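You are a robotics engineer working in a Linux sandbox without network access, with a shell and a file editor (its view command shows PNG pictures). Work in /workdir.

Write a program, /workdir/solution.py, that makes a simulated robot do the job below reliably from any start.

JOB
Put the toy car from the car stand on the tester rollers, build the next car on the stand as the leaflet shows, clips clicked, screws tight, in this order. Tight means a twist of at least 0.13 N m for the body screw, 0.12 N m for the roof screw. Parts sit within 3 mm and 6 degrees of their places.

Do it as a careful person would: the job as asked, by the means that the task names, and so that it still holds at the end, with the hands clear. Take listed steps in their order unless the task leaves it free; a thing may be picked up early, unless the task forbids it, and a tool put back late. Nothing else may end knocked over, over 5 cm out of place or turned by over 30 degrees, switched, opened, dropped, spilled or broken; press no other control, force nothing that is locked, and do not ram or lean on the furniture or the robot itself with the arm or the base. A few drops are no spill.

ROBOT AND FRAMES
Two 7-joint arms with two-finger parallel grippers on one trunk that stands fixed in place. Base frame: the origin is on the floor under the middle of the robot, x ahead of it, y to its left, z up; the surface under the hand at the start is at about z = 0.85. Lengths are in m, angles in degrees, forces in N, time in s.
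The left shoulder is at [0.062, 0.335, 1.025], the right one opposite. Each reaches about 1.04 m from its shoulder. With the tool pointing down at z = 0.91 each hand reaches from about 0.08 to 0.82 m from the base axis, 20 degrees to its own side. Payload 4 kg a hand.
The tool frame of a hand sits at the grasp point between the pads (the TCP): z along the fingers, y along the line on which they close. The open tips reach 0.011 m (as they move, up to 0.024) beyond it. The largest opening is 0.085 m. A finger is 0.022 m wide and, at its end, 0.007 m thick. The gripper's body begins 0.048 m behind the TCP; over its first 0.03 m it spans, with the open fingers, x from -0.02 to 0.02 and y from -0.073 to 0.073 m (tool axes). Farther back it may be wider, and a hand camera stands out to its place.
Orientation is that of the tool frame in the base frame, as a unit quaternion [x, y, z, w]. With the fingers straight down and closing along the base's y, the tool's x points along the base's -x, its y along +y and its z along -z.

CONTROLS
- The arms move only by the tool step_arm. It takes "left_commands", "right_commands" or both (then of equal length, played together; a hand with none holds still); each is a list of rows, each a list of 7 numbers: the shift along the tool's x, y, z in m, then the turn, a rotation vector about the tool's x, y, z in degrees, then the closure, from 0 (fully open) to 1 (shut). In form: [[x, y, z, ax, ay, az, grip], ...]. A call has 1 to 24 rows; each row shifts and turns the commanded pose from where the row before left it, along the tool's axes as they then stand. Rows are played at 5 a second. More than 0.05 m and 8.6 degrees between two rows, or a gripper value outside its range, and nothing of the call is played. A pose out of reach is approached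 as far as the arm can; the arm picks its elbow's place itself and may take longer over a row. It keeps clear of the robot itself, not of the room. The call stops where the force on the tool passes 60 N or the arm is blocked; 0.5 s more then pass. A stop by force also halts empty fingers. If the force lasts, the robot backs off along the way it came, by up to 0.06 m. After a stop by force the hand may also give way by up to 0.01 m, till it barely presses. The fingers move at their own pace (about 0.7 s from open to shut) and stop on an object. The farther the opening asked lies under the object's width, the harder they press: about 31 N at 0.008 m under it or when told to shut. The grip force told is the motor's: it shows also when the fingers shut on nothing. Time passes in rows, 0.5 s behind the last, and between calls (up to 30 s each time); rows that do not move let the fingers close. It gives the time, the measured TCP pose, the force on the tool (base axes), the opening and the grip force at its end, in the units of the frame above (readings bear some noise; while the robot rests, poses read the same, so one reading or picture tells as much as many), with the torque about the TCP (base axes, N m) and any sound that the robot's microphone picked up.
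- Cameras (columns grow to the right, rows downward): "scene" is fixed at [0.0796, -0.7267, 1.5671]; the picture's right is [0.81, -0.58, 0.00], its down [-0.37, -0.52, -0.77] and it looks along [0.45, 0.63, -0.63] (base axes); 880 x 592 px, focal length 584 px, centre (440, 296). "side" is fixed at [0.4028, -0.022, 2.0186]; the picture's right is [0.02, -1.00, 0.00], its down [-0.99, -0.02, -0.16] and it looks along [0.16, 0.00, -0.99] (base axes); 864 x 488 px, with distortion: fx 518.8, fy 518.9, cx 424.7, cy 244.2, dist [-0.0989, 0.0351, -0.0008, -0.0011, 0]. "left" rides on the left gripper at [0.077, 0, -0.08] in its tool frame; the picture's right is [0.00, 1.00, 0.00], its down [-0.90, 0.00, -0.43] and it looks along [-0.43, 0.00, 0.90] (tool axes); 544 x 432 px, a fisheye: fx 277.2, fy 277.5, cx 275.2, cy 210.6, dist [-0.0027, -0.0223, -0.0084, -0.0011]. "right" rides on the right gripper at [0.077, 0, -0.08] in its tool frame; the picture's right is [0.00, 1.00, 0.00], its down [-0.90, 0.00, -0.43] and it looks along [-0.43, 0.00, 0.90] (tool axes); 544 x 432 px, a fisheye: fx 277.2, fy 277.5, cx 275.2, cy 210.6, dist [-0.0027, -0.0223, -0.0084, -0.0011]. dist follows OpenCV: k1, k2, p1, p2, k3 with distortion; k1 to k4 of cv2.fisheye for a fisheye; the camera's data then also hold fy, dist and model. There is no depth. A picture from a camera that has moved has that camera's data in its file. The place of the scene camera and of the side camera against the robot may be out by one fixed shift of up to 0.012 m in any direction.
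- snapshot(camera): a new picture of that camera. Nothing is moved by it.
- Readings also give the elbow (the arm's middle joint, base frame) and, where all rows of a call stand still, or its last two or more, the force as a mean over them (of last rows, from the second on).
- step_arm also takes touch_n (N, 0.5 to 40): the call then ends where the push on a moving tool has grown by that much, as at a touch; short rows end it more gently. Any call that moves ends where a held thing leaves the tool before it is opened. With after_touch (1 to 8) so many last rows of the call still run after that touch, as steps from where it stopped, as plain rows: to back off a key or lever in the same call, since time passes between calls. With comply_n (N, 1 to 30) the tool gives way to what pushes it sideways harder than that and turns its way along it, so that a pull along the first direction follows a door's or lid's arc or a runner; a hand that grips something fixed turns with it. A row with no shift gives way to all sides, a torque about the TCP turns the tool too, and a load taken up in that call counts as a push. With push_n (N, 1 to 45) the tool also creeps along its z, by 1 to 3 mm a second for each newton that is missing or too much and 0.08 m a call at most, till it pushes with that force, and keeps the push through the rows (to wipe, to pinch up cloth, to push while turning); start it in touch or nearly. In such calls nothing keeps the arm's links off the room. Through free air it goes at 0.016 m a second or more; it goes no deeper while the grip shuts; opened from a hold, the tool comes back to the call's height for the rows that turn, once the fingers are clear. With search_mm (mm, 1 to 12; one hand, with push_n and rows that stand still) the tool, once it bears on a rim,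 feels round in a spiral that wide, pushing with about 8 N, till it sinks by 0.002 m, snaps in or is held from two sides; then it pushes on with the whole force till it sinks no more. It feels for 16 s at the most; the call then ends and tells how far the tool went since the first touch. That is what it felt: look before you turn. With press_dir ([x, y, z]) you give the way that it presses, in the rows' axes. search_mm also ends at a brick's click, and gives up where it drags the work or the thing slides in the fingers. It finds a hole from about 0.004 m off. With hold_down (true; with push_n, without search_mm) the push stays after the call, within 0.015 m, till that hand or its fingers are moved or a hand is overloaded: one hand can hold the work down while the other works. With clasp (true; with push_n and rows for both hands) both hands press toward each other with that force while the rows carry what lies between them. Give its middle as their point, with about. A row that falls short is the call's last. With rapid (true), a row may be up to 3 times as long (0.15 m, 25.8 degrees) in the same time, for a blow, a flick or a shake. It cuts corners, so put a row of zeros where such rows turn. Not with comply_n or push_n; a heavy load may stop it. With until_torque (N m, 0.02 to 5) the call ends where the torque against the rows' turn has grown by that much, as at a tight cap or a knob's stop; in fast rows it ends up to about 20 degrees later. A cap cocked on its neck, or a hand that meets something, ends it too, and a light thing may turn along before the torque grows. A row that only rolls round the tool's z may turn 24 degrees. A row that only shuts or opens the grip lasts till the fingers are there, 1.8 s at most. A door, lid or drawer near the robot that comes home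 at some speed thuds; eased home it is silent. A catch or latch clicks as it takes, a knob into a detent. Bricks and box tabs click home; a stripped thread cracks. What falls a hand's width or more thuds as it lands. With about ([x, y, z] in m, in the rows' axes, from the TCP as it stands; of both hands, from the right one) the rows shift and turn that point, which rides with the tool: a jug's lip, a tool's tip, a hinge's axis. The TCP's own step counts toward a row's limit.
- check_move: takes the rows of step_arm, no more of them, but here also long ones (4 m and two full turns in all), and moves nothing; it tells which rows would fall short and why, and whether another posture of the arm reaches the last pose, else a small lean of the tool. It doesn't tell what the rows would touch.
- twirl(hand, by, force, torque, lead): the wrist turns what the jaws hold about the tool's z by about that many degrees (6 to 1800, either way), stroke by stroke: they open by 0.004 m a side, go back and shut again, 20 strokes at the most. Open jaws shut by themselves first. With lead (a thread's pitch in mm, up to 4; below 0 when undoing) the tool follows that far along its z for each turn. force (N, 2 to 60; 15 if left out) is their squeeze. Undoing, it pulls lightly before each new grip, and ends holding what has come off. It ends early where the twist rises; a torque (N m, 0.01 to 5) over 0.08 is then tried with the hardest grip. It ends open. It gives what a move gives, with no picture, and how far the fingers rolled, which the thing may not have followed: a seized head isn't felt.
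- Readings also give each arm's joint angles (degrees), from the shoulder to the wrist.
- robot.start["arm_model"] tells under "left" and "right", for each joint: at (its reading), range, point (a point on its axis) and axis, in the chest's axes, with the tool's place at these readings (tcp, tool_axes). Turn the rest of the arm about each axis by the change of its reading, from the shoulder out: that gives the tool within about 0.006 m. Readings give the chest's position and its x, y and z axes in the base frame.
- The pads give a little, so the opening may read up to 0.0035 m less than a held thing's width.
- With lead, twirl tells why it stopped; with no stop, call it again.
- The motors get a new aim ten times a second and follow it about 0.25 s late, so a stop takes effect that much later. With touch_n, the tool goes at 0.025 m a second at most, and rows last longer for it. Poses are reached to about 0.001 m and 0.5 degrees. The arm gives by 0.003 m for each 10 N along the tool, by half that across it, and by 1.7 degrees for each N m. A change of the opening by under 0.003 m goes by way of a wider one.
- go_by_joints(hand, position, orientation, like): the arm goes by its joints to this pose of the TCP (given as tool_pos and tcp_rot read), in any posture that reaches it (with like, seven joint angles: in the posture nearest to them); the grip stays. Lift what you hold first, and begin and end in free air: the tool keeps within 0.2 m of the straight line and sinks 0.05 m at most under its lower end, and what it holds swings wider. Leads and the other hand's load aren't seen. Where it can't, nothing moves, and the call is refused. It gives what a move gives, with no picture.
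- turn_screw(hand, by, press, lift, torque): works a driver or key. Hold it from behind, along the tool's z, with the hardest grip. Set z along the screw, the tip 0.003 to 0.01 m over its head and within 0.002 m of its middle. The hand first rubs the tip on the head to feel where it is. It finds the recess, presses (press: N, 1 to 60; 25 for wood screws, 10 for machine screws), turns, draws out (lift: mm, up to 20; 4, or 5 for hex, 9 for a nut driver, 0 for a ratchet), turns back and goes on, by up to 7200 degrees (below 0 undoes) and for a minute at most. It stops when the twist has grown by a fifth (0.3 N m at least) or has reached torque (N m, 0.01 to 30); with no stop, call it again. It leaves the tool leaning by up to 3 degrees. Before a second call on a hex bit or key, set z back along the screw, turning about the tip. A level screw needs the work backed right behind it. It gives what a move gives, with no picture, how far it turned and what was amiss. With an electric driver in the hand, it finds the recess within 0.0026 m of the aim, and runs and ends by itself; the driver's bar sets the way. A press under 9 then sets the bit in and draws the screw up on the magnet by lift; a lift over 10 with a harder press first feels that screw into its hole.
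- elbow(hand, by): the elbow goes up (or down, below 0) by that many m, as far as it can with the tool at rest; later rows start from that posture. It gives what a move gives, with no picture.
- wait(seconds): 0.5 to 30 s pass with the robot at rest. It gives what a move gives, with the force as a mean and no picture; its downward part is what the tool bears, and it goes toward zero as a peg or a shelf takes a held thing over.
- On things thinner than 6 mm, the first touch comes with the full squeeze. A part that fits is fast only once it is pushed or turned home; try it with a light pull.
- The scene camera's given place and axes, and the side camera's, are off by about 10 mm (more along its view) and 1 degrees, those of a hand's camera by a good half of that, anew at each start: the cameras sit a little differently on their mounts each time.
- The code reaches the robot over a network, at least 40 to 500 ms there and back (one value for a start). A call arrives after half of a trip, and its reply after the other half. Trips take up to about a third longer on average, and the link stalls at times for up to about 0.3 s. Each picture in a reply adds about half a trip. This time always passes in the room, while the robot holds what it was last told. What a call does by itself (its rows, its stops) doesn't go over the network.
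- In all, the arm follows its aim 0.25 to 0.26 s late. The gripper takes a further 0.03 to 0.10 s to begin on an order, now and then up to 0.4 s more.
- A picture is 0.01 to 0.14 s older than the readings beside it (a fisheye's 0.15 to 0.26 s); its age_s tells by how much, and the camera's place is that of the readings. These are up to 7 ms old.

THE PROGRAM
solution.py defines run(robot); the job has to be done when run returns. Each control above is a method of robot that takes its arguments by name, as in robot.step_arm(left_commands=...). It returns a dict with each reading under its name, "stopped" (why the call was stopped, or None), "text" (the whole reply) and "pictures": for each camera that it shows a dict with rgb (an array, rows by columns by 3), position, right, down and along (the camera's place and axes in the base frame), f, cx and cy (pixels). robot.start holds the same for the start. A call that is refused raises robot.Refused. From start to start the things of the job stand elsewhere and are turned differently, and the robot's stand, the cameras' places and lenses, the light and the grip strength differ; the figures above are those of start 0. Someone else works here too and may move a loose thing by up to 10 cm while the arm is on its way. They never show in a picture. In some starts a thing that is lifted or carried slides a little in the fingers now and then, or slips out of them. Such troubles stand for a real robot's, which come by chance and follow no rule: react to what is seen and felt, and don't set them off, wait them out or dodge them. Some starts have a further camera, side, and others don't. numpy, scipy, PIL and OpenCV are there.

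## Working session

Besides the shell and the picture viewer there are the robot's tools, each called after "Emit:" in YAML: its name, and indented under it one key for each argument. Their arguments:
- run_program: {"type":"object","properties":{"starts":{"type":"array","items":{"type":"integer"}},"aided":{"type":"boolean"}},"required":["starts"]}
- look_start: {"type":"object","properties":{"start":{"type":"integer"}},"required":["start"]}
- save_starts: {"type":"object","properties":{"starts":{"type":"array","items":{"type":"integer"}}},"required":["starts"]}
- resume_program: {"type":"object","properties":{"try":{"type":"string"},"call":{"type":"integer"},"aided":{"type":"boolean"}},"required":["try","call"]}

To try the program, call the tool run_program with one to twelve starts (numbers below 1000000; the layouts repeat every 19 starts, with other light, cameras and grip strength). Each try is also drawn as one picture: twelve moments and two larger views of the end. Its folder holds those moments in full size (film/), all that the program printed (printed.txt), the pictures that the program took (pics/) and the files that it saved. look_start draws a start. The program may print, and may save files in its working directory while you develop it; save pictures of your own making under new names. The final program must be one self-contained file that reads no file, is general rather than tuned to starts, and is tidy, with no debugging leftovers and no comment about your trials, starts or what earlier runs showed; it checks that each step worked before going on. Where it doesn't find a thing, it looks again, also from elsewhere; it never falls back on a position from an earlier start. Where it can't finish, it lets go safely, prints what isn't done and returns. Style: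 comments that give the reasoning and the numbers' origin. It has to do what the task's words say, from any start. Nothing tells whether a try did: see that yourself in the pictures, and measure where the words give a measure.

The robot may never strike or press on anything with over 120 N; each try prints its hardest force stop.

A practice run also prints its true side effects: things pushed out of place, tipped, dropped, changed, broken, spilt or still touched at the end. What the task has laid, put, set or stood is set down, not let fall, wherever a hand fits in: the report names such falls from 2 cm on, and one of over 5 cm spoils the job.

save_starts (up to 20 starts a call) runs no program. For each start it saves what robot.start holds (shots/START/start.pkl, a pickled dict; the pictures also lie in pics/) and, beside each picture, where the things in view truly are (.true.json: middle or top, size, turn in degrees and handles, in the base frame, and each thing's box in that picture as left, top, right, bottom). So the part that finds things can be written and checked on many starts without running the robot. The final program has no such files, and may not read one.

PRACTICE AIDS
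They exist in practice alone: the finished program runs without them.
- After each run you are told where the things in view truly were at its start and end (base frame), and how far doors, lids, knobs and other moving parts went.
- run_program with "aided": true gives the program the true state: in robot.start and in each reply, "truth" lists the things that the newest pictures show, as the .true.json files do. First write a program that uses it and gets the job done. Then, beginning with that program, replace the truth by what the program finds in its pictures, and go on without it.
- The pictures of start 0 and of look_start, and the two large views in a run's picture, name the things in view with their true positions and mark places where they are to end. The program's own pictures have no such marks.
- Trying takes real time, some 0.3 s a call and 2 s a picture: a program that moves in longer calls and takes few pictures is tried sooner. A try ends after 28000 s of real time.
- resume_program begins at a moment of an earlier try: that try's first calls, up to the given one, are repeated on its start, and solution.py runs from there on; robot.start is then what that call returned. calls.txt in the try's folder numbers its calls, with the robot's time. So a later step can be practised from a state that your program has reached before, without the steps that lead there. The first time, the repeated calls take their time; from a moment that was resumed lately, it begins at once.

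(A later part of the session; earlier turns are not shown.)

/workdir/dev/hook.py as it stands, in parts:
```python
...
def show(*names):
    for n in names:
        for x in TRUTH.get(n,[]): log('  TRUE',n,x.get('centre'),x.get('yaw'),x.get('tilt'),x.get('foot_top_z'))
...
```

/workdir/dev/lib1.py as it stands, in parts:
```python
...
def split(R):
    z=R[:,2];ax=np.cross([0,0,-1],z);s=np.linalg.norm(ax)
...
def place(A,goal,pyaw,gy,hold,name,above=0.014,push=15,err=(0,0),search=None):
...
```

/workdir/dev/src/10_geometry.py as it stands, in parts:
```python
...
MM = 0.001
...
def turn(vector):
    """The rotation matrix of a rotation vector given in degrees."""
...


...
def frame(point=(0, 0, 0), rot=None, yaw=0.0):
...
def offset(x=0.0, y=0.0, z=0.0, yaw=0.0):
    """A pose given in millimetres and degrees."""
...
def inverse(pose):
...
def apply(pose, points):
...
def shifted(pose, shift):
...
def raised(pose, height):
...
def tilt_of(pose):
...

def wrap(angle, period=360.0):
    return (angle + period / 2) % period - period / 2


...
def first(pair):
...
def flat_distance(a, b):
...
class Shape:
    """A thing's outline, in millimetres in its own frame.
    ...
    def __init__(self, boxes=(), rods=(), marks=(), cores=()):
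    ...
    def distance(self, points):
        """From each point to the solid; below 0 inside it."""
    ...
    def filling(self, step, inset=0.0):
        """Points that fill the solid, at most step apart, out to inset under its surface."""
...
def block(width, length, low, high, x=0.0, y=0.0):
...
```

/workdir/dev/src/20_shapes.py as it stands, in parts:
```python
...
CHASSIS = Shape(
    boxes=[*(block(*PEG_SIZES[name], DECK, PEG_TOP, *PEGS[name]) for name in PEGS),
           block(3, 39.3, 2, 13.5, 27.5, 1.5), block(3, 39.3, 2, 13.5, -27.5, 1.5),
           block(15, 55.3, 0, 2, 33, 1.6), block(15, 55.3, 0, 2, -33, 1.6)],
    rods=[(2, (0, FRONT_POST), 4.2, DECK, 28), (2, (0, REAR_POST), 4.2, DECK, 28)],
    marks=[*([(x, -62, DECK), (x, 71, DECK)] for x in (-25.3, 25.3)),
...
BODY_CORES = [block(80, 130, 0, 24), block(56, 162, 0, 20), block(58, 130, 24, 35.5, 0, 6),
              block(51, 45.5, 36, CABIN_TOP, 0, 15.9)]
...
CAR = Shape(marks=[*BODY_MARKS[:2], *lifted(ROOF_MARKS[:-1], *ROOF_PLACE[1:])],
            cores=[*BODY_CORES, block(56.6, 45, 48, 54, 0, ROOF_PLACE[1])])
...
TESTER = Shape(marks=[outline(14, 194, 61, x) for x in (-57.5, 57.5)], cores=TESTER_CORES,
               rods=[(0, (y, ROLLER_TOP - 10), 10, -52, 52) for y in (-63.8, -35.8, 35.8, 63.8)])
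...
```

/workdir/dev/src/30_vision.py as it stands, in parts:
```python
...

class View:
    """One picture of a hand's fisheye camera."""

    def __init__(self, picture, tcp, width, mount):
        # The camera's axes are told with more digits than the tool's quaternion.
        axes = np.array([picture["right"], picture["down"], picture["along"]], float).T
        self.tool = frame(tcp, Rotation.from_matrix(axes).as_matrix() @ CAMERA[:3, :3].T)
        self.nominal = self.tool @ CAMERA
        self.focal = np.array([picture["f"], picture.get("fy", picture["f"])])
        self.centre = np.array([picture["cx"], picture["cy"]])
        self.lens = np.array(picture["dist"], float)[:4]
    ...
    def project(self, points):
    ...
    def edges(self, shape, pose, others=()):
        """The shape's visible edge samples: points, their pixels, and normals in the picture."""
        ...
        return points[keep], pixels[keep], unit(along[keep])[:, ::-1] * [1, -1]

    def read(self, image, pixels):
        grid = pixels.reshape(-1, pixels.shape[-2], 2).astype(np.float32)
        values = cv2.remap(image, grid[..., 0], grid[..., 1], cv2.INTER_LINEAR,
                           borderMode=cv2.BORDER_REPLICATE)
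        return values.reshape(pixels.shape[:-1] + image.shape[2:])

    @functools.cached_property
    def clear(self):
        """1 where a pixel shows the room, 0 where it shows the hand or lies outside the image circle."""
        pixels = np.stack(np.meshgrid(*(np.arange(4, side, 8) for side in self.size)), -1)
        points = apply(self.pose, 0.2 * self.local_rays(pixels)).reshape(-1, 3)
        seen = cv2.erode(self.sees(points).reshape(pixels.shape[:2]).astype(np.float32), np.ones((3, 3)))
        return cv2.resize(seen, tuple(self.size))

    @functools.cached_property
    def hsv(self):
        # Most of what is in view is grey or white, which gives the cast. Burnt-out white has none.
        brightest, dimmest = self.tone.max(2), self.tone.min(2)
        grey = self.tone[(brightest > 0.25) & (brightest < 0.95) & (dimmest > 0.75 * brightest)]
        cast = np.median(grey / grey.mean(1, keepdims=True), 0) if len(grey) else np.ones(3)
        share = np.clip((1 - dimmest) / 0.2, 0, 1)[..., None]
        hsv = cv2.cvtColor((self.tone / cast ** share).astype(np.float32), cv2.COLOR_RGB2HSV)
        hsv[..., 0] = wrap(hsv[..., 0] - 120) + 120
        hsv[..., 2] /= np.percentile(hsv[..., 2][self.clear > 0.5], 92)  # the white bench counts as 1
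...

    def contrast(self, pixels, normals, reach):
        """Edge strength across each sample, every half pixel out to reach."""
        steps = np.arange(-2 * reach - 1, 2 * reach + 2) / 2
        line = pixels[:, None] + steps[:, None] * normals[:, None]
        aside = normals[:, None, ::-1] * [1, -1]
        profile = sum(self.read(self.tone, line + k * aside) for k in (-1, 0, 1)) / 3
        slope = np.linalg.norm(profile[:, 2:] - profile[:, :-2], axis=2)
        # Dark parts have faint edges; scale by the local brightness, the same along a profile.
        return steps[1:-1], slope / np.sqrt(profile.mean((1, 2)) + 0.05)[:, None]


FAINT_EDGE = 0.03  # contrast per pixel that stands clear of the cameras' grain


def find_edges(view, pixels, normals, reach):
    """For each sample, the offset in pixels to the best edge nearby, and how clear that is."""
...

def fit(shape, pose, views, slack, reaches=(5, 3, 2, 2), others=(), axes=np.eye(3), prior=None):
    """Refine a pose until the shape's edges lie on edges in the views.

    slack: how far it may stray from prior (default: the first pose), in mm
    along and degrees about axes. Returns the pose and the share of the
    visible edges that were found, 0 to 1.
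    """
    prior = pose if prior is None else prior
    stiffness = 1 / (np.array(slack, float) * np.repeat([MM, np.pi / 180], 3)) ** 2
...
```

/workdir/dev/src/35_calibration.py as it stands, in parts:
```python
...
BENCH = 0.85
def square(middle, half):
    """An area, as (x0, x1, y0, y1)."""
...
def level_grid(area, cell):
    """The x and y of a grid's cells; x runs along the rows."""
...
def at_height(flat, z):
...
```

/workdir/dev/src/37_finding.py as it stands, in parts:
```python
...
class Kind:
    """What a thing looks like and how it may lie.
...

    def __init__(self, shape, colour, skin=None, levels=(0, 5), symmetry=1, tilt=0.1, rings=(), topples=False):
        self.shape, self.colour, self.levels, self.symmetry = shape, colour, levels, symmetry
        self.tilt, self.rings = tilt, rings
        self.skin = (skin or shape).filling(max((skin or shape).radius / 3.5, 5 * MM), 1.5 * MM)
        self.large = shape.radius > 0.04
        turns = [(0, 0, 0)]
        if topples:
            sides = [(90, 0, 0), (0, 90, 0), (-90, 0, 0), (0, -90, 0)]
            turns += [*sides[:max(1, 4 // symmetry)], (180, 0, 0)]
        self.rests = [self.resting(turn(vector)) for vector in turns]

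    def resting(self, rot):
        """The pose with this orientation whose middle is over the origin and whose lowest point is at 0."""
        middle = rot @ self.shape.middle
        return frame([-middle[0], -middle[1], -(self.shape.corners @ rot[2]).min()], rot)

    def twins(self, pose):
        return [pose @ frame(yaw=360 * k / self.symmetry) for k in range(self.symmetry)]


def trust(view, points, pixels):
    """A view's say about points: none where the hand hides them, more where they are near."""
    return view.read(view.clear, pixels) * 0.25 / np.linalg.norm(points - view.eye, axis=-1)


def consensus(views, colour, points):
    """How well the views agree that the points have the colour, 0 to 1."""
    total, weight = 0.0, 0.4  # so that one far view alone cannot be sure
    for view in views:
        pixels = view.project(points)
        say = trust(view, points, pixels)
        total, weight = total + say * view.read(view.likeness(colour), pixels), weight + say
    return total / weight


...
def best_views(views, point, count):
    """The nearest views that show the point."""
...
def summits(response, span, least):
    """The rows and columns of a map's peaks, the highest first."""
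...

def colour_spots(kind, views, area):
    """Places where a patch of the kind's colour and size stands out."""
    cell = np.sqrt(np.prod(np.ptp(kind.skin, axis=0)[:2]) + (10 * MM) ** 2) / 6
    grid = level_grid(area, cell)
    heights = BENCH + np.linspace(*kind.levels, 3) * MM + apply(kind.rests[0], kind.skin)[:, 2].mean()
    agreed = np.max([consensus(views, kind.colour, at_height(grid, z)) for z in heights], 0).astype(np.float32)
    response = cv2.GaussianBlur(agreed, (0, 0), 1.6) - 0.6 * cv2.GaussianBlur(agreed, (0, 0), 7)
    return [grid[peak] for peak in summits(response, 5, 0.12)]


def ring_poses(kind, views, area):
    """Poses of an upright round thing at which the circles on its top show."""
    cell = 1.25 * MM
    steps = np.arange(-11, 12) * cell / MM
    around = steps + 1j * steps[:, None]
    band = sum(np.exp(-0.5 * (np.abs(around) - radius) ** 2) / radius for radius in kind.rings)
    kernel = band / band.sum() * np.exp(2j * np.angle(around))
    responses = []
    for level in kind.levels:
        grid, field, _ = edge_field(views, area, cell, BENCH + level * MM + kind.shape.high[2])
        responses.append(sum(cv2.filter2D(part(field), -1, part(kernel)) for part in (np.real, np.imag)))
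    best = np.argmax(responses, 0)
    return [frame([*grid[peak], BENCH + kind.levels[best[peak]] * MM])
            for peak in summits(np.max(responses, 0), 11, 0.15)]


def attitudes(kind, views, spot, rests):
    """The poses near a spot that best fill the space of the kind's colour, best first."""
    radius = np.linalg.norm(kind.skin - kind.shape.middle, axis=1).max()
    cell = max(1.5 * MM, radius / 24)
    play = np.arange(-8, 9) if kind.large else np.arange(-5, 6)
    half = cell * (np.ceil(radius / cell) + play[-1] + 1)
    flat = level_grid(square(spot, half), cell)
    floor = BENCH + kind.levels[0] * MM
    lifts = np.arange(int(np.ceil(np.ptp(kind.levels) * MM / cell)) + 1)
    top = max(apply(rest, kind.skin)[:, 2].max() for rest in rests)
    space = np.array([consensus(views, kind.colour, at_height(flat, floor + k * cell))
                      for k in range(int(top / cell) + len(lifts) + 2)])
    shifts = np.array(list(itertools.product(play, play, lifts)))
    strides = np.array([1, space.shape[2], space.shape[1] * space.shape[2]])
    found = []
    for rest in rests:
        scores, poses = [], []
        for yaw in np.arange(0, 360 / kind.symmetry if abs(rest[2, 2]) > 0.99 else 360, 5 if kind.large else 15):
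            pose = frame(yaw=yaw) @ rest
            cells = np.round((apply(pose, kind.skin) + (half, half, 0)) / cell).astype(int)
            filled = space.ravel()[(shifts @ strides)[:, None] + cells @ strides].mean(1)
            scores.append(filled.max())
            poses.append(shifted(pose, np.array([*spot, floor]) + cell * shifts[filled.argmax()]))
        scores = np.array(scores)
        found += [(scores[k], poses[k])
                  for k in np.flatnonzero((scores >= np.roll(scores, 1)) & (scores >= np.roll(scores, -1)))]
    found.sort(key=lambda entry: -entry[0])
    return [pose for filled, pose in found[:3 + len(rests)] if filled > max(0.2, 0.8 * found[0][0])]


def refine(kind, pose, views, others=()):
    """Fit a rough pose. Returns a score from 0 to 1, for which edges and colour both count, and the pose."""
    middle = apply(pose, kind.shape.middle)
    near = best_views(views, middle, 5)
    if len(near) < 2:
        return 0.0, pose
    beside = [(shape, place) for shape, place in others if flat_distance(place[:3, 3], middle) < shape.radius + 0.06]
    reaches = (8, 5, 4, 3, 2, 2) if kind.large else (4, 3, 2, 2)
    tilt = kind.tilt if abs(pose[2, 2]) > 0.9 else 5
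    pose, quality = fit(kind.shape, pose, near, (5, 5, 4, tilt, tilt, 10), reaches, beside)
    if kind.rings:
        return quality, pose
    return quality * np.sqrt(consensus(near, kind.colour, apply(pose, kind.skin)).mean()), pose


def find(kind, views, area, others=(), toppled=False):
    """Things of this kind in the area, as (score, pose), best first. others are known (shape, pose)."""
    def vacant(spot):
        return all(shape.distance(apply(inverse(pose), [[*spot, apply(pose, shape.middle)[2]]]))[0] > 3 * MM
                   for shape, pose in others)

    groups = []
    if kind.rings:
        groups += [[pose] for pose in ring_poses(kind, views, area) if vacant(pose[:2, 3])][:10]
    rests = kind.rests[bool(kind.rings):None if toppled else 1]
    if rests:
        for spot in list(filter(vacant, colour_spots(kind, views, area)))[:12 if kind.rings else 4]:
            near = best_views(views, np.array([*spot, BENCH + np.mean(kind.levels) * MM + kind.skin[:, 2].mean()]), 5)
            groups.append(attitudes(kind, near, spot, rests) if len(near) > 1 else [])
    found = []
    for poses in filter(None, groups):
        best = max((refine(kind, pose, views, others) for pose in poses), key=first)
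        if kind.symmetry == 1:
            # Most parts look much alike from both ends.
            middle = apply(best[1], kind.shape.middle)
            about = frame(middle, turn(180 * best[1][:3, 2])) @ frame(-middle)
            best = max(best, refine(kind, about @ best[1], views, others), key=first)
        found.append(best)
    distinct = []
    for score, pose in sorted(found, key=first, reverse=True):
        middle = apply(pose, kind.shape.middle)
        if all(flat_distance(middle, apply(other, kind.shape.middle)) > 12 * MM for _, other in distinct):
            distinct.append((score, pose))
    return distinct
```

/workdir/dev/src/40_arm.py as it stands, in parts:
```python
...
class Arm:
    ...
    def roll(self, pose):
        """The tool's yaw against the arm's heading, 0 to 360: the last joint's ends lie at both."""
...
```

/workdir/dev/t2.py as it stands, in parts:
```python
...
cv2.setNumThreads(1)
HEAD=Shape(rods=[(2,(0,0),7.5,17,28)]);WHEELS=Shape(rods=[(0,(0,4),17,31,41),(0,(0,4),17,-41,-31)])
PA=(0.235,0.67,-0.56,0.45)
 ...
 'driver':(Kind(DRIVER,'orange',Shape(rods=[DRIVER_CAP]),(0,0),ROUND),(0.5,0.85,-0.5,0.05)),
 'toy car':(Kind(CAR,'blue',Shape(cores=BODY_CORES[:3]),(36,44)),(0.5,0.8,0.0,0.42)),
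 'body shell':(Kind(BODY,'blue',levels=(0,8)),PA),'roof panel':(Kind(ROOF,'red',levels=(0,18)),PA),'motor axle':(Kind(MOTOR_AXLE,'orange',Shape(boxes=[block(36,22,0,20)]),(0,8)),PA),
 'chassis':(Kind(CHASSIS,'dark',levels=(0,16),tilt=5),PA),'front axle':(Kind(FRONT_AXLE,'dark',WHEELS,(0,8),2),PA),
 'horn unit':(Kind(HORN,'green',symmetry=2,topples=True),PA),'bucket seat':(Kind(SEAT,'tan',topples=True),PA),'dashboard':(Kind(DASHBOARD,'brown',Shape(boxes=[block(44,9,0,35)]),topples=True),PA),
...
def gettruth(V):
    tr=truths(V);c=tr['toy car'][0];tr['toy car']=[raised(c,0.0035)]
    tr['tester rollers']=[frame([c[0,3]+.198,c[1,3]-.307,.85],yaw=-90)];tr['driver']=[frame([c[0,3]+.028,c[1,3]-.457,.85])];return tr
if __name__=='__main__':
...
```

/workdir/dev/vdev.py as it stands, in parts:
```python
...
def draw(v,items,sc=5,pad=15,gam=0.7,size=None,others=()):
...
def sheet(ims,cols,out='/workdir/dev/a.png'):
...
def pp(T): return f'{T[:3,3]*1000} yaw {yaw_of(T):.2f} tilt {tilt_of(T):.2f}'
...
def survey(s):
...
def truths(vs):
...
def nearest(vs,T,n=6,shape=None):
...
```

```bash
cd /workdir; python3 - <<'E'
p='dev/src/37_finding.py';s=open(p).read()
a=s.index("    def __init__(self, shape, colour");b=s.index("    def twins")
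s=s[:a]+'''    def __init__(self, shape, colour, skin=None, levels=(0, 5), symmetry=1, tilt=0.1, rings=(), topples=False):
        self.shape, self.colour, self.levels, self.symmetry = shape, colour, levels, symmetry
        self.tilt, self.rings = tilt, rings
        skin = skin or shape
        self.centre, self.cell = skin.middle, max(1.5 * MM, skin.radius / 24)
        self.skin = skin.filling(max(skin.radius / 5, 5 * MM), 1.5 * MM)
        # Points around the skin, where its colour has to end.
        reach = 6 * self.cell
        around = np.random.default_rng(0).uniform(skin.low - reach, skin.high + reach, (2000, 3))
        self.halo = around[np.abs(skin.distance(around) - 4 * self.cell) < 2 * self.cell][:400]
        self.large = shape.radius > 0.04
        turns = [(0, 0, 0)]
        if topples:
            sides = [(90, 0, 0), (0, 90, 0), (-90, 0, 0), (0, -90, 0)]
            turns += [*sides[:max(1, 4 // symmetry)], (180, 0, 0)]
        self.rests = [self.resting(turn(vector)) for vector in turns]

    def resting(self, rot):
        """The pose with this orientation that has the skin over the origin and the lowest point at 0."""
        centre = rot @ self.centre
        return frame([-centre[0], -centre[1], -(self.shape.corners @ rot[2]).min()], rot)

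    def turned(self, rest, step):
        """The resting pose in all yaws that look different."""
        return [frame(yaw=yaw) @ rest for yaw in np.arange(0, 360 / self.symmetry if upright(rest) else 360, step)]

    def pattern(self, pose):
        """Points that count for the colour and against it, with their weights."""
        skin, halo = apply(pose, self.skin), apply(pose, self.halo)
        halo = halo[halo[:, 2] > skin[:, 2].mean()]  # lower ones may lie behind the thing in every view
        weights = np.repeat([1 / len(skin), -0.6 / len(halo)], [len(skin), len(halo)])
        return np.vstack([skin, halo]), weights

'''+s[b:]
a=s.index("def colour_spots");b=s.index("def ring_poses")
s=s[:a]+'''def colour_spots(kind, views, area, rests):
    """Places where a patch of the kind's colour and outline stands out."""
    cell = max(2 * kind.cell, 3.5 * MM)
    grid = level_grid(area, cell)
    heights = BENCH + np.linspace(*kind.levels, 3) * MM + apply(rests[0], kind.centre)[2]
    agreed = np.max([consensus(views, kind.colour, at_height(grid, z)) for z in heights], 0).astype(np.float32)
    agreed = cv2.GaussianBlur(agreed, (0, 0), 0.7)
    bins = (np.arange(-16, 18) - 0.5) * cell
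    response = 0.0
    for rest in rests:
        for pose in kind.turned(rest, 15):
            points, weights = kind.pattern(pose)
            kernel = np.histogram2d(points[:, 1], points[:, 0], bins, weights=weights)[0]
            response = np.maximum(response, cv2.filter2D(agreed, -1, kernel, borderType=cv2.BORDER_CONSTANT))
    return [grid[peak] for peak in summits(response, 7, 0.1)]


'''+s[b:]
a=s.index("def attitudes");b=s.index("def refine")
s=s[:a]+'''def attitudes(kind, views, spot, rests):
    """The poses near a spot that best fill the space of the kind's colour, best first."""
    cell, play = kind.cell, np.arange(-4, 5)
    half = cell * (np.ceil(np.linalg.norm(kind.halo - kind.centre, axis=1).max() / cell) + play[-1] + 1)
    flat = level_grid(square(spot, half), cell)
    lifts = np.arange(int(np.ceil(np.ptp(kind.levels) * MM / cell)) + 1)
    heights = np.concatenate([kind.pattern(rest)[0][:, 2] for rest in rests])
    floor, corner = BENCH + kind.levels[0] * MM, np.array([-half, -half, heights.min()])
    space = np.array([consensus(views, kind.colour, at_height(flat, floor + corner[2] + k * cell))
                      for k in range(int(np.ptp(heights) / cell) + len(lifts) + 1)])
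    shifts = np.array(list(itertools.product(play, play, lifts)))
    strides = np.array([1, space.shape[2], space.shape[1] * space.shape[2]])
    found = []
    for rest in rests:
        scores, poses = [], []
        for pose in kind.turned(rest, 5 if kind.large else 15):
            points, weights = kind.pattern(pose)
            cells = np.round((points - corner) / cell).astype(int)
            filled = space.ravel()[(shifts @ strides)[:, None] + cells @ strides] @ weights
            scores.append(filled.max())
            poses.append(shifted(pose, np.array([*spot, floor]) + cell * shifts[filled.argmax()]))
        scores = np.array(scores)
        found += [(scores[k], poses[k])
                  for k in np.flatnonzero((scores >= np.roll(scores, 1)) & (scores >= np.roll(scores, -1)))]
    found.sort(key=first, reverse=True)
    return [pose for filled, pose in found[:3 + len(rests)] if filled > max(0.15, 0.75 * found[0][0])]


'''+s[b:]
s=s.replace("    reaches = (8, 5, 4, 3, 2, 2) if kind.large else (4, 3, 2, 2)\n    tilt = kind.tilt if abs(pose[2, 2]) > 0.9 else 5\n","    reaches = (6, 4, 3, 2, 2) if kind.large else (4, 3, 2, 2)\n    tilt = kind.tilt if upright(pose) else 5\n")
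a=s.index("def find(")
s=s[:a]+'''def polish(kind, best, views, others):
    """Parallel edges trap a fit, and most parts look much alike from both ends: try the neighbours."""
    moves = [frame(kind.centre, yaw=180) @ frame(-kind.centre)] if kind.symmetry == 1 else []
    if kind.large:
        moves += [offset(*shift) for shift in np.vstack([np.eye(3), -np.eye(3)]) * 5]
    for _ in range(3):
        better = max((refine(kind, best[1] @ move, views, others) for move in moves), key=first, default=best)
        if better[0] < best[0] + 0.01:
            break
        best = better
    return best


def find(kind, views, area, others=(), toppled=False):
    """Things of this kind in the area, as (score, pose), best first. others are known (shape, pose)."""
    def vacant(spot):
        return all(shape.distance(apply(inverse(pose), [[*spot, apply(pose, shape.middle)[2]]]))[0] > 3 * MM
                   for shape, pose in others)

    groups = []
    if kind.rings:
        groups += [[pose] for pose in ring_poses(kind, views, area) if vacant(pose[:2, 3])][:10]
    rests = kind.rests[bool(kind.rings):None if toppled else 1]
    if rests:
        for spot in list(filter(vacant, colour_spots(kind, views, area, rests)))[:12 if kind.rings else 4]:
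            near = best_views(views, apply(rests[0], kind.centre) + [*spot, BENCH + kind.levels[0] * MM], 5)
            groups.append(attitudes(kind, near, spot, rests) if len(near) > 1 else [])
    found = [max((refine(kind, pose, views, others) for pose in poses), key=first) for poses in groups if poses]
    found = [polish(kind, entry, views, others) for entry in found if entry[0] > 0.6 * max(map(first, found))]
    distinct = []
    for score, pose in sorted(found, key=first, reverse=True):
        if all(flat_distance(apply(pose, kind.centre), apply(other, kind.centre)) > 12 * MM for _, other in distinct):
            distinct.append((score, pose))
    return distinct
'''
open(p,'w').write(s)
p='/workdir/dev/src/10_geometry.py';s=open(p).read()
s=s.replace('''def wrap(''','''def upright(pose):
    return tilt_of(pose) < 25


def wrap(''')
open(p,'w').write(s)
p='dev/src/30_vision.py';s=open(p).read()
s=s.replace('''           "grey":''','''           "black": ((-360, 360), (0, 0.4), (0, 0.22)),
           "grey":''')
open(p,'w').write(s)
p='dev/t2.py';s=open(p).read()
s=s.replace("Kind(CAR,'blue',Shape(cores=BODY_CORES[:3]),(36,44))","Kind(CAR,'yellow',Shape(cores=[block(56.6,45,50,54,0,18.2)]),(36,44))").replace("'dark',WHEELS","'black',WHEELS").replace("Shape(rods=[(0,(0,4),17,31,41),(0,(0,4),17,-41,-31)])","Shape(cores=[block(10,26,0,18,x) for x in (-36,36)])").replace("c[0,3]+.028","c[0,3]+.049")
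open(p,'w').write(s)
E
export OMP_NUM_THREADS=1 OPENBLAS_NUM_THREADS=1; export N=tester,driver,toy,shell,chassis,front,motor; (python3 dev/t2.py 27 28 29 > /tmp/a.txt 2>&1 & python3 dev/t2.py 30 33 37 > /tmp/b.txt 2>&1; wait); sort /tmp/a.txt /tmp/b.txt
```

```text
body shell      27  1.0s  | 0.63 [-0.  -0.6  0.4] y0
body shell      28  0.9s  | 0.54 [ 0.2 -0.3  0.2] y0
body shell      29  0.7s  | 0.59 [-0.3 -0.7  0.4] y0
body shell      30  1.2s  | 0.65 [-0.1 -0.6  0.2] y0
body shell      33  1.4s  | 0.56 [-0.3 -0.6  0.6] y0
body shell      37  1.3s  | 0.59 [ 0.  -0.5  0.3] y0
chassis         27  3.9s  | 0.35 [-0.3 11.1 -1.2] y180 t2
chassis         28  5.5s  | 0.49 [-0.1 -0.3 -1. ] y-0 t1
chassis         29  5.5s  | 0.51 [-0.5 -0.5 -0.6] y0 t1 | 0.23 
chassis         30  9.6s  | 0.56 [ 0.5 -0.3  3.7] y0 t5 | 0.28 
chassis         33  5.9s  | 0.58 [-0.1 -1.6  9. ] y-1 t6
chassis         37  5.9s  | 0.56 [ 0.2 -0.4 -1.2] y-0
driver          27  0.7s  | 0.27 [-1.2 -1.9 -1.5] y0
driver          28  0.8s  | 0.29 [-0.7 -1.9 -2.3] y0
driver          29  0.6s  | 0.23 [-4.1 -1.3  2. ] y0
driver          30  0.7s  | 0.44 [  0.2  -2.1 -15.6] y0
driver          33  0.9s  | 0.35 [  5.3  -2.2 -17.8] y0
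driver          37  0.8s  | 0.35 [  4.5   1.8 -18.3] y0
front axle      27  1.7s  | 0.55 [-0.1 -0.1  0.1] y-1
front axle      28  2.2s  | 0.50 [-0.2 -0.   0.5] y1
front axle      29  1.9s  | 0.50 [ 0.  -0.   0.2] y0
front axle      30  1.9s  | 0.52 [-0.6 -0.1 -0.4] y-0
front axle      33  2.0s  | 0.53 [0.  0.1 0.4] y-0
front axle      37  3.5s  | 0.50 [ 0.2  0.1 -0.1] y-0 | 0.26 
motor axle      27  1.6s  | 0.60 [-0.1 -0.1  0.5] y0
motor axle      28  1.7s  | 0.58 [-0.  -0.   0.1] y1
motor axle      29  1.3s  | 0.59 [-0.3 -0.   0.3] y0
motor axle      30  1.6s  | 0.59 [-0.3 -0.   0.2] y-0
motor axle      33  1.8s  | 0.56 [-0.1  0.   0.2] y-0
motor axle      37  1.9s  | 0.56 [0.1 0.  1.2] y0
tester rollers  27  2.0s  | 0.32 [-0.3  2.3  3.9] y-0
tester rollers  28  2.3s  | 0.38 [-1.4  3.8 -0.1] y0
tester rollers  29  2.4s  | 0.43 [-0.8  1.3  4.3] y0
tester rollers  30  3.6s  | 0.48 [-0.9  2.8 -2.4] y0
tester rollers  33  2.4s  | 0.45 [-0.9  0.5  5.8] y0
tester rollers  37  3.1s  | 0.48 [-0.7  3.8  0.7] y0
toy car         27  0.6s  | 0.46 @[708 321 890]
toy car         28  0.8s  | 0.43 [-0.1 -1.   1. ] y0
toy car         29  1.0s  | 0.52 [ 0.5 -1.2  0.4] y-0
toy car         30  0.5s 
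toy car         33  1.0s  | 0.50 [ 0.4 -1.1  0.8] y-0
toy car         37  1.2s  | 0.51 [ 0.2 -1.   0.5] y0
```

```bash
cd /workdir; python3 - <<'E'
p='dev/src/37_finding.py';s=open(p).read()
a=s.index("def polish");b=s.index("def find(")
s=s[:a]+'''def polish(kind, best, views, others):
    """Parallel edges trap the fit of a large thing: try the poses beside it."""
    moves = [offset(*shift) for shift in np.vstack([np.eye(3), -np.eye(3)]) * 5] if kind.large else []
    for _ in range(4):
        better = max((refine(kind, best[1] @ move, views, others) for move in moves), key=first, default=best)
        if better[0] < best[0] + 0.01:
            break
        best = better
    return best


def either_way(kind, best, views, others):
    """Most things look much alike from both ends: try both."""
    ways = [best]
    if kind.symmetry == 1:
        ways.append(refine(kind, best[1] @ frame(kind.centre, yaw=180) @ frame(-kind.centre), views, others))
    return max((polish(kind, way, views, others) for way in ways), key=first)


'''+s[b:]
s=s.replace("found = [polish(kind, entry, views, others) for entry in found if entry[0] > 0.6 * max(map(first, found))]","found = [either_way(kind, entry, views, others) for entry in found if entry[0] > 0.6 * max(map(first, found))]")
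s=s.replace("""    pose, quality = fit(kind.shape, pose, near, (5, 5, 4, tilt, tilt, 10), reaches, beside)
""","""    pose, quality = fit(kind.shape, pose, near, (5, 5, 4 if np.ptp(kind.levels) else 0.05, tilt, tilt, 10), reaches, beside)
""")
s=s.replace("np.vstack([np.eye(3), -np.eye(3)]) * 5] if kind.large else []","np.vstack([axes, -axes])]").replace('''    moves = [offset(*shift)''','''    axes = 5 * np.eye(3)[:(3 if np.ptp(kind.levels) else 2) * kind.large]
    moves = [offset(*shift)''')
open(p,'w').write(s)
p='dev/t2.py';s=open(p).read()
s=s.replace("Kind(CAR,'yellow',Shape(cores=[block(56.6,45,50,54,0,18.2)]),(36,44))","Kind(CAR,'blue',Shape(cores=BODY_CORES[:3]),(36,44))")
open(p,'w').write(s)
E
export OMP_NUM_THREADS=1 OPENBLAS_NUM_THREADS=1; export N=tester,toy,chassis; (python3 dev/t2.py 27 28 29 > /tmp/a.txt 2>&1 & python3 dev/t2.py 30 33 37 > /tmp/b.txt 2>&1; wait); sort /tmp/a.txt /tmp/b.txt
cat > dev/t4.py <<'E'
exec(open('/workdir/dev/vdev.py').read())
ims=[]
for s in(27,33):
    V=survey(s);T=truths(V)['chassis'][0]
    if s==33: T=fit(CHASSIS,raised(T,0.009)@frame(rot=turn([6,0,0])),nearest(V,T,5),(5,5,5,5,5,5),(8,5,4,3,2,2))[0];print(pp(T))
    ims+=[draw(v,[(CHASSIS,T)],size=480,pad=8,gam=0.6) for v in nearest(V,T,4)]
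sheet(ims,4)
E
python3 dev/t4.py
```

```text
chassis         27  6.0s  | 0.35 [-0.3 11.1 -1.2] y180 t2
chassis         28  5.9s  | 0.49 [-0.1 -0.3 -1. ] y-0 t1
chassis         29 10.9s  | 0.51 [-0.5 -0.5 -0.6] y0 t1 | 0.25 
chassis         30 12.2s  | 0.56 [ 0.5 -0.3  3.7] y0 t5 | 0.28 
chassis         33  6.6s  | 0.58 [-0.1 -1.6  9. ] y-1 t6
chassis         37  5.6s  | 0.56 [ 0.2 -0.4 -1.2] y-0
tester rollers  27  3.4s  | 0.30 [-0.4  4.7  0. ] y-0
tester rollers  28  3.8s  | 0.38 [-1.4  3.7  0. ] y0
tester rollers  29  3.2s  | 0.37 [-0.2  3.1  0.1] y0
tester rollers  30  4.4s  | 0.45 [-2.6  2.5  0. ] y-0
tester rollers  33  3.3s  | 0.37 [-0.2  2.1  0. ] y0
tester rollers  37  3.7s  | 0.48 [-0.6  4.2  0.1] y0
toy car         27  0.9s  | 0.43 [ 0.5 -0.4 -0.6] y0
toy car         28  2.6s  | 0.19 @[789  87 895] | 0.19 
toy car         29  1.2s  | 0.46 [ 0.4 -1.2  0.4] y-0
toy car         30  1.5s  | 0.40 [-0.1 -0.8  0.4] y-1
toy car         33  1.5s  | 0.45 [ 0.4 -1.1  0.8] y-0
toy car         37  2.5s  | 0.21 @[585 152 882] | 0.15 
[402.02 208.39 858.97] yaw 2.21 tilt 5.57
```

View /workdir/dev/a.png

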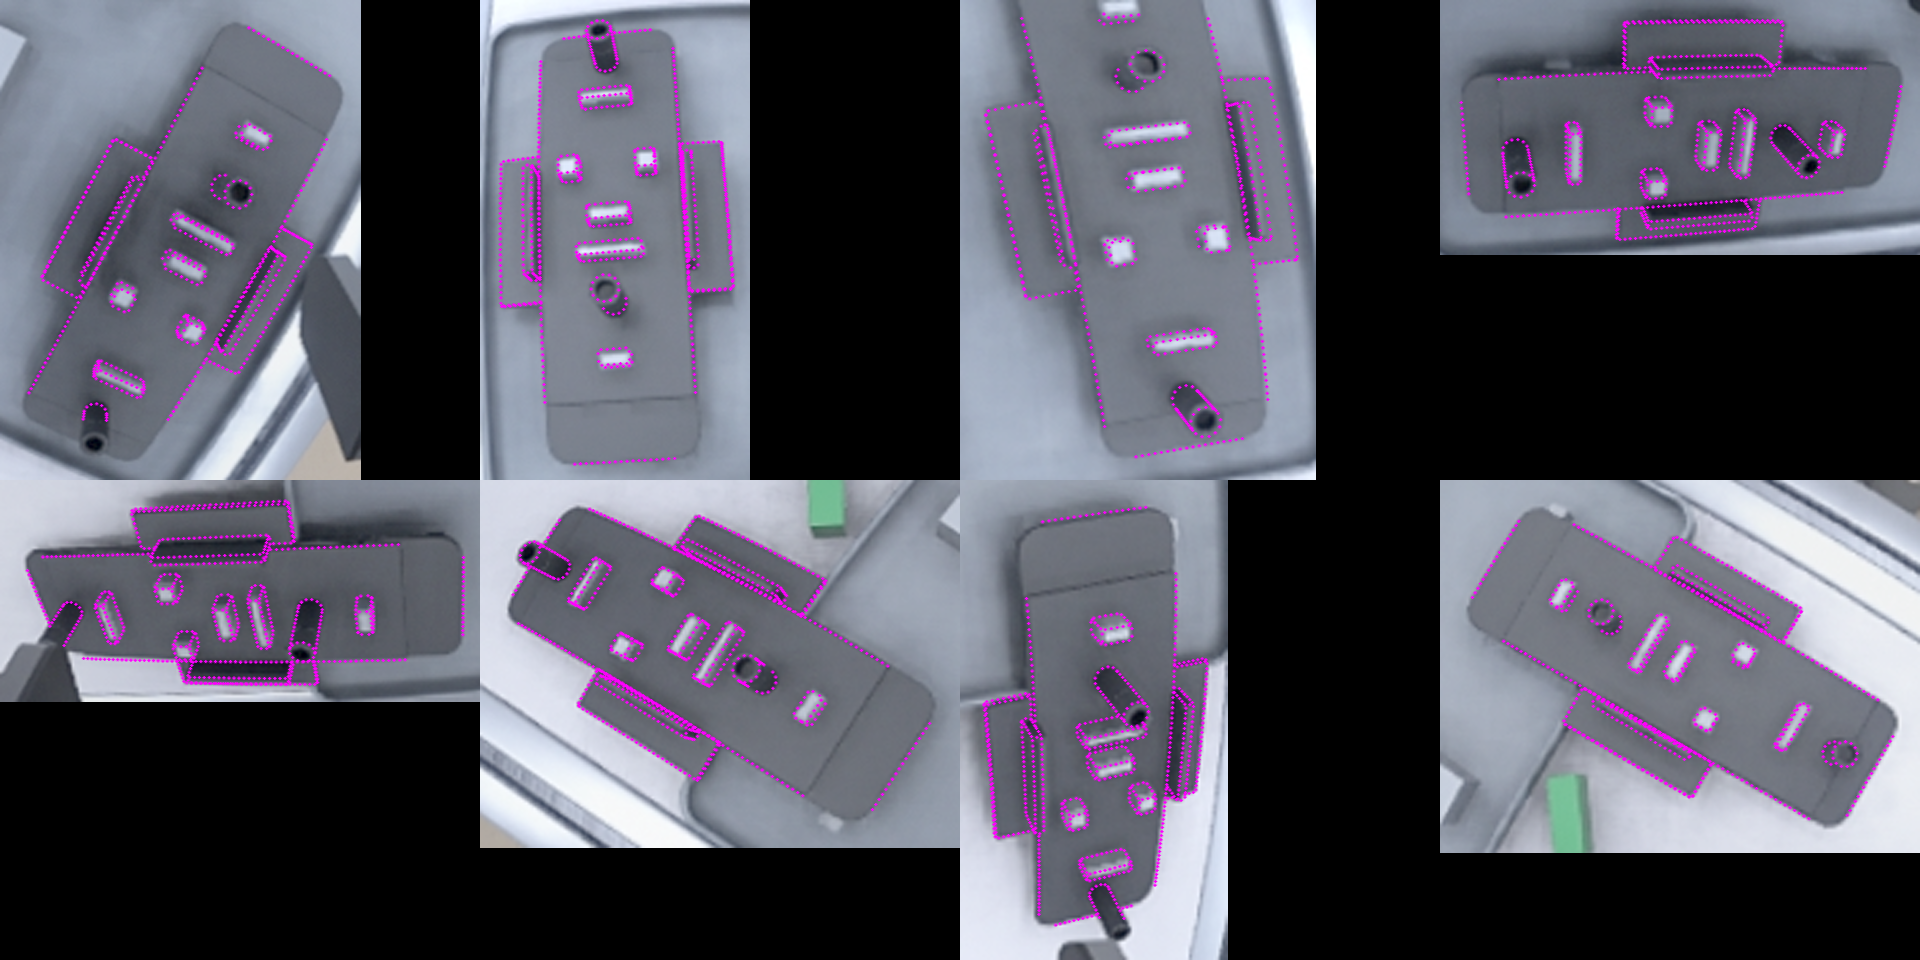

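```bash
cd /workdir; python3 - <<'E'
p='dev/src/37_finding.py';s=open(p).read()
a=s.index("def refine");b=s.index("def find(")
s=s[:a]+'''def refine(kind, pose, views, others=()):
    """Fit a rough pose. Returns a score from 0 to 1, for which edges and colour both count, and the pose."""
    middle = apply(pose, kind.shape.middle)
    near = best_views(views, middle, 5)
    if len(near) < 2:
        return 0.0, pose
    beside = [(shape, place) for shape, place in others if flat_distance(place[:3, 3], middle) < shape.radius + 0.06]
    tilt, lift = kind.tilt if upright(pose) else 5, min(6, np.ptp(kind.levels))
    slack = (5, 5, lift + 0.05, tilt, tilt, 10)
    if kind.large:
        # Its many parallel edges trap the fit, which still gets the angles about right.
        pose, _ = fit(kind.shape, pose, near, slack, (6, 4), beside)
        pose = slide(kind.shape, pose, near, (9, 18, lift), beside)
    pose, quality = fit(kind.shape, pose, near, slack, (4, 3, 2, 2), beside)
    if kind.rings:
        return quality, pose
    return quality * np.sqrt(consensus(near, kind.colour, apply(pose, kind.skin)).mean()), pose


def either_way(kind, best, views, others):
    """Most things look much alike from both ends: try the other too."""
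    if kind.symmetry > 1:
        return best
    flipped = best[1] @ frame(kind.centre, yaw=180) @ frame(-kind.centre)
    return max(best, refine(kind, flipped, views, others), key=first)


'''+s[b:]
s=s.replace('''    found = [either_way(kind, entry, views, others) for entry in found if entry[0] > 0.6 * max(map(first, found))]
''','''    found = [either_way(kind, entry, views, others) for entry in found if entry[0] > 0.5 * max(map(first, found))]
''')
open(p,'w').write(s)
p='dev/src/30_vision.py';s=open(p).read()
s=s.replace('''    def contrast(self''','''    @functools.cached_property
    def grain(self):
        """Each pixel's edge as a vector: its clearness, at twice its normal's angle."""
        shade = np.sqrt(self.tone)
        across, down = (cv2.Scharr(shade, -1, *order) / 32 for order in ((1, 0), (0, 1)))
        doubled = np.stack([(across ** 2 - down ** 2).sum(2), (2 * across * down).sum(2)], -1)
        power = (across ** 2 + down ** 2).sum(2, keepdims=True)
        return cv2.GaussianBlur(doubled * power / (power + FAINT_EDGE ** 2) / (power + 1e-9), (0, 0), 0.7)

    def contrast(self''')
s=s.replace('''

FAINT_EDGE = 0.03  # contrast per pixel that stands clear of the cameras' grain
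''','''
''').replace('''

class View:''','''
FAINT_EDGE = 0.03  # contrast per pixel that stands clear of the cameras' noise


class View:''').replace("def grain","def edge_map")
s=s.replace('''def fit(shape''','''def slide(shape, pose, views, spans, others=()):
    """The pose, shifted by up to spans (mm, along its own axes) to where most of its edges show."""
    shifts = 1.5 * MM * np.array(list(itertools.product(*(np.arange(-(span // 1.5), span // 1.5 + 1) for span in spans))))
    merit = np.zeros(len(shifts))
    for view in views:
        points, pixels, normals = (part[::3] for part in view.edges(shape, pose, others))
        if len(points) > 2:
            drift = np.stack([view.project(points + axis * MM) - pixels for axis in pose[:3, :3].T]) / MM
            doubled = np.stack([normals[:, 0] ** 2 - normals[:, 1] ** 2, 2 * normals.prod(1)], 1)
            merit += np.tensordot(view.read(view.edge_map, pixels + np.tensordot(shifts, drift, 1)), doubled, 2)
    return pose @ frame(shifts[merit.argmax()]) if merit.any() else pose


def fit(shape''')
open(p,'w').write(s)
E
export OMP_NUM_THREADS=1 OPENBLAS_NUM_THREADS=1; export N=tester,toy,chassis; (python3 dev/t2.py 27 28 29 > /tmp/a.txt 2>&1 & python3 dev/t2.py 30 33 37 > /tmp/b.txt 2>&1; wait); sort /tmp/a.txt /tmp/b.txt
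cat > dev/t4.py <<'E'
exec(open('/workdir/dev/t2.py').read().split("if __name__")[0])
ims=[]
for s in(28,29):
    V=survey(s);T=gettruth(V)['tester rollers'][0]
    ims+=[draw(v,[(TESTER,T)],size=480,pad=8,gam=0.6) for v in best_views(V,apply(T,TESTER.middle),4)]
sheet(ims,4)
E
python3 dev/t4.py
```

```text
chassis         27  6.6s  | 0.50 [-0.1 -0.4 -0.9] y-0 t2
chassis         28  5.5s  | 0.49 [-0.1 -0.3 -1. ] y0
chassis         29  6.3s  | 0.52 [-0.7 -0.5 -0.6] y0 t1
chassis         30  5.9s  | 0.54 [ 0.6 -0.4  3.7] y0 t5
chassis         33  5.3s  | 0.58 [-0.1 -1.6  8.9] y-1 t6
chassis         37  5.3s  | 0.55 [ 0.2 -0.4 -1.3] y-0
tester rollers  27  1.8s  | 0.31 [-0.4  4.4  0.1] y-0
tester rollers  28  2.0s  | 0.38 [-1.4  3.8  0.1] y0
tester rollers  29  2.2s  | 0.35 [-0.1  4.9  0.2] y0
tester rollers  30  3.8s  | 0.45 [-1.3  2.9  0.1] y-0 t1
tester rollers  33  1.6s  | 0.37 [-0.1  4.8  0.2] y0
tester rollers  37  1.8s  | 0.44 [-0.8  4.4  0.1] y0
toy car         27  0.6s  | 0.43 [ 0.4 -0.3 -0.8] y0
toy car         28  0.9s  | 0.22 @[805 121 884] | 0.19 [ 11.7 -15.9  -0. ] y-34
toy car         29  0.7s  | 0.46 [ 0.4 -1.2  0.4] y-0
toy car         30  0.9s  | 0.40 [-0.1 -0.8  0.4] y-1
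toy car         33  0.6s  | 0.45 [ 0.4 -1.   0.7] y-0
toy car         37  1.0s  | 0.21 @[582 146 880] | 0.17 
```

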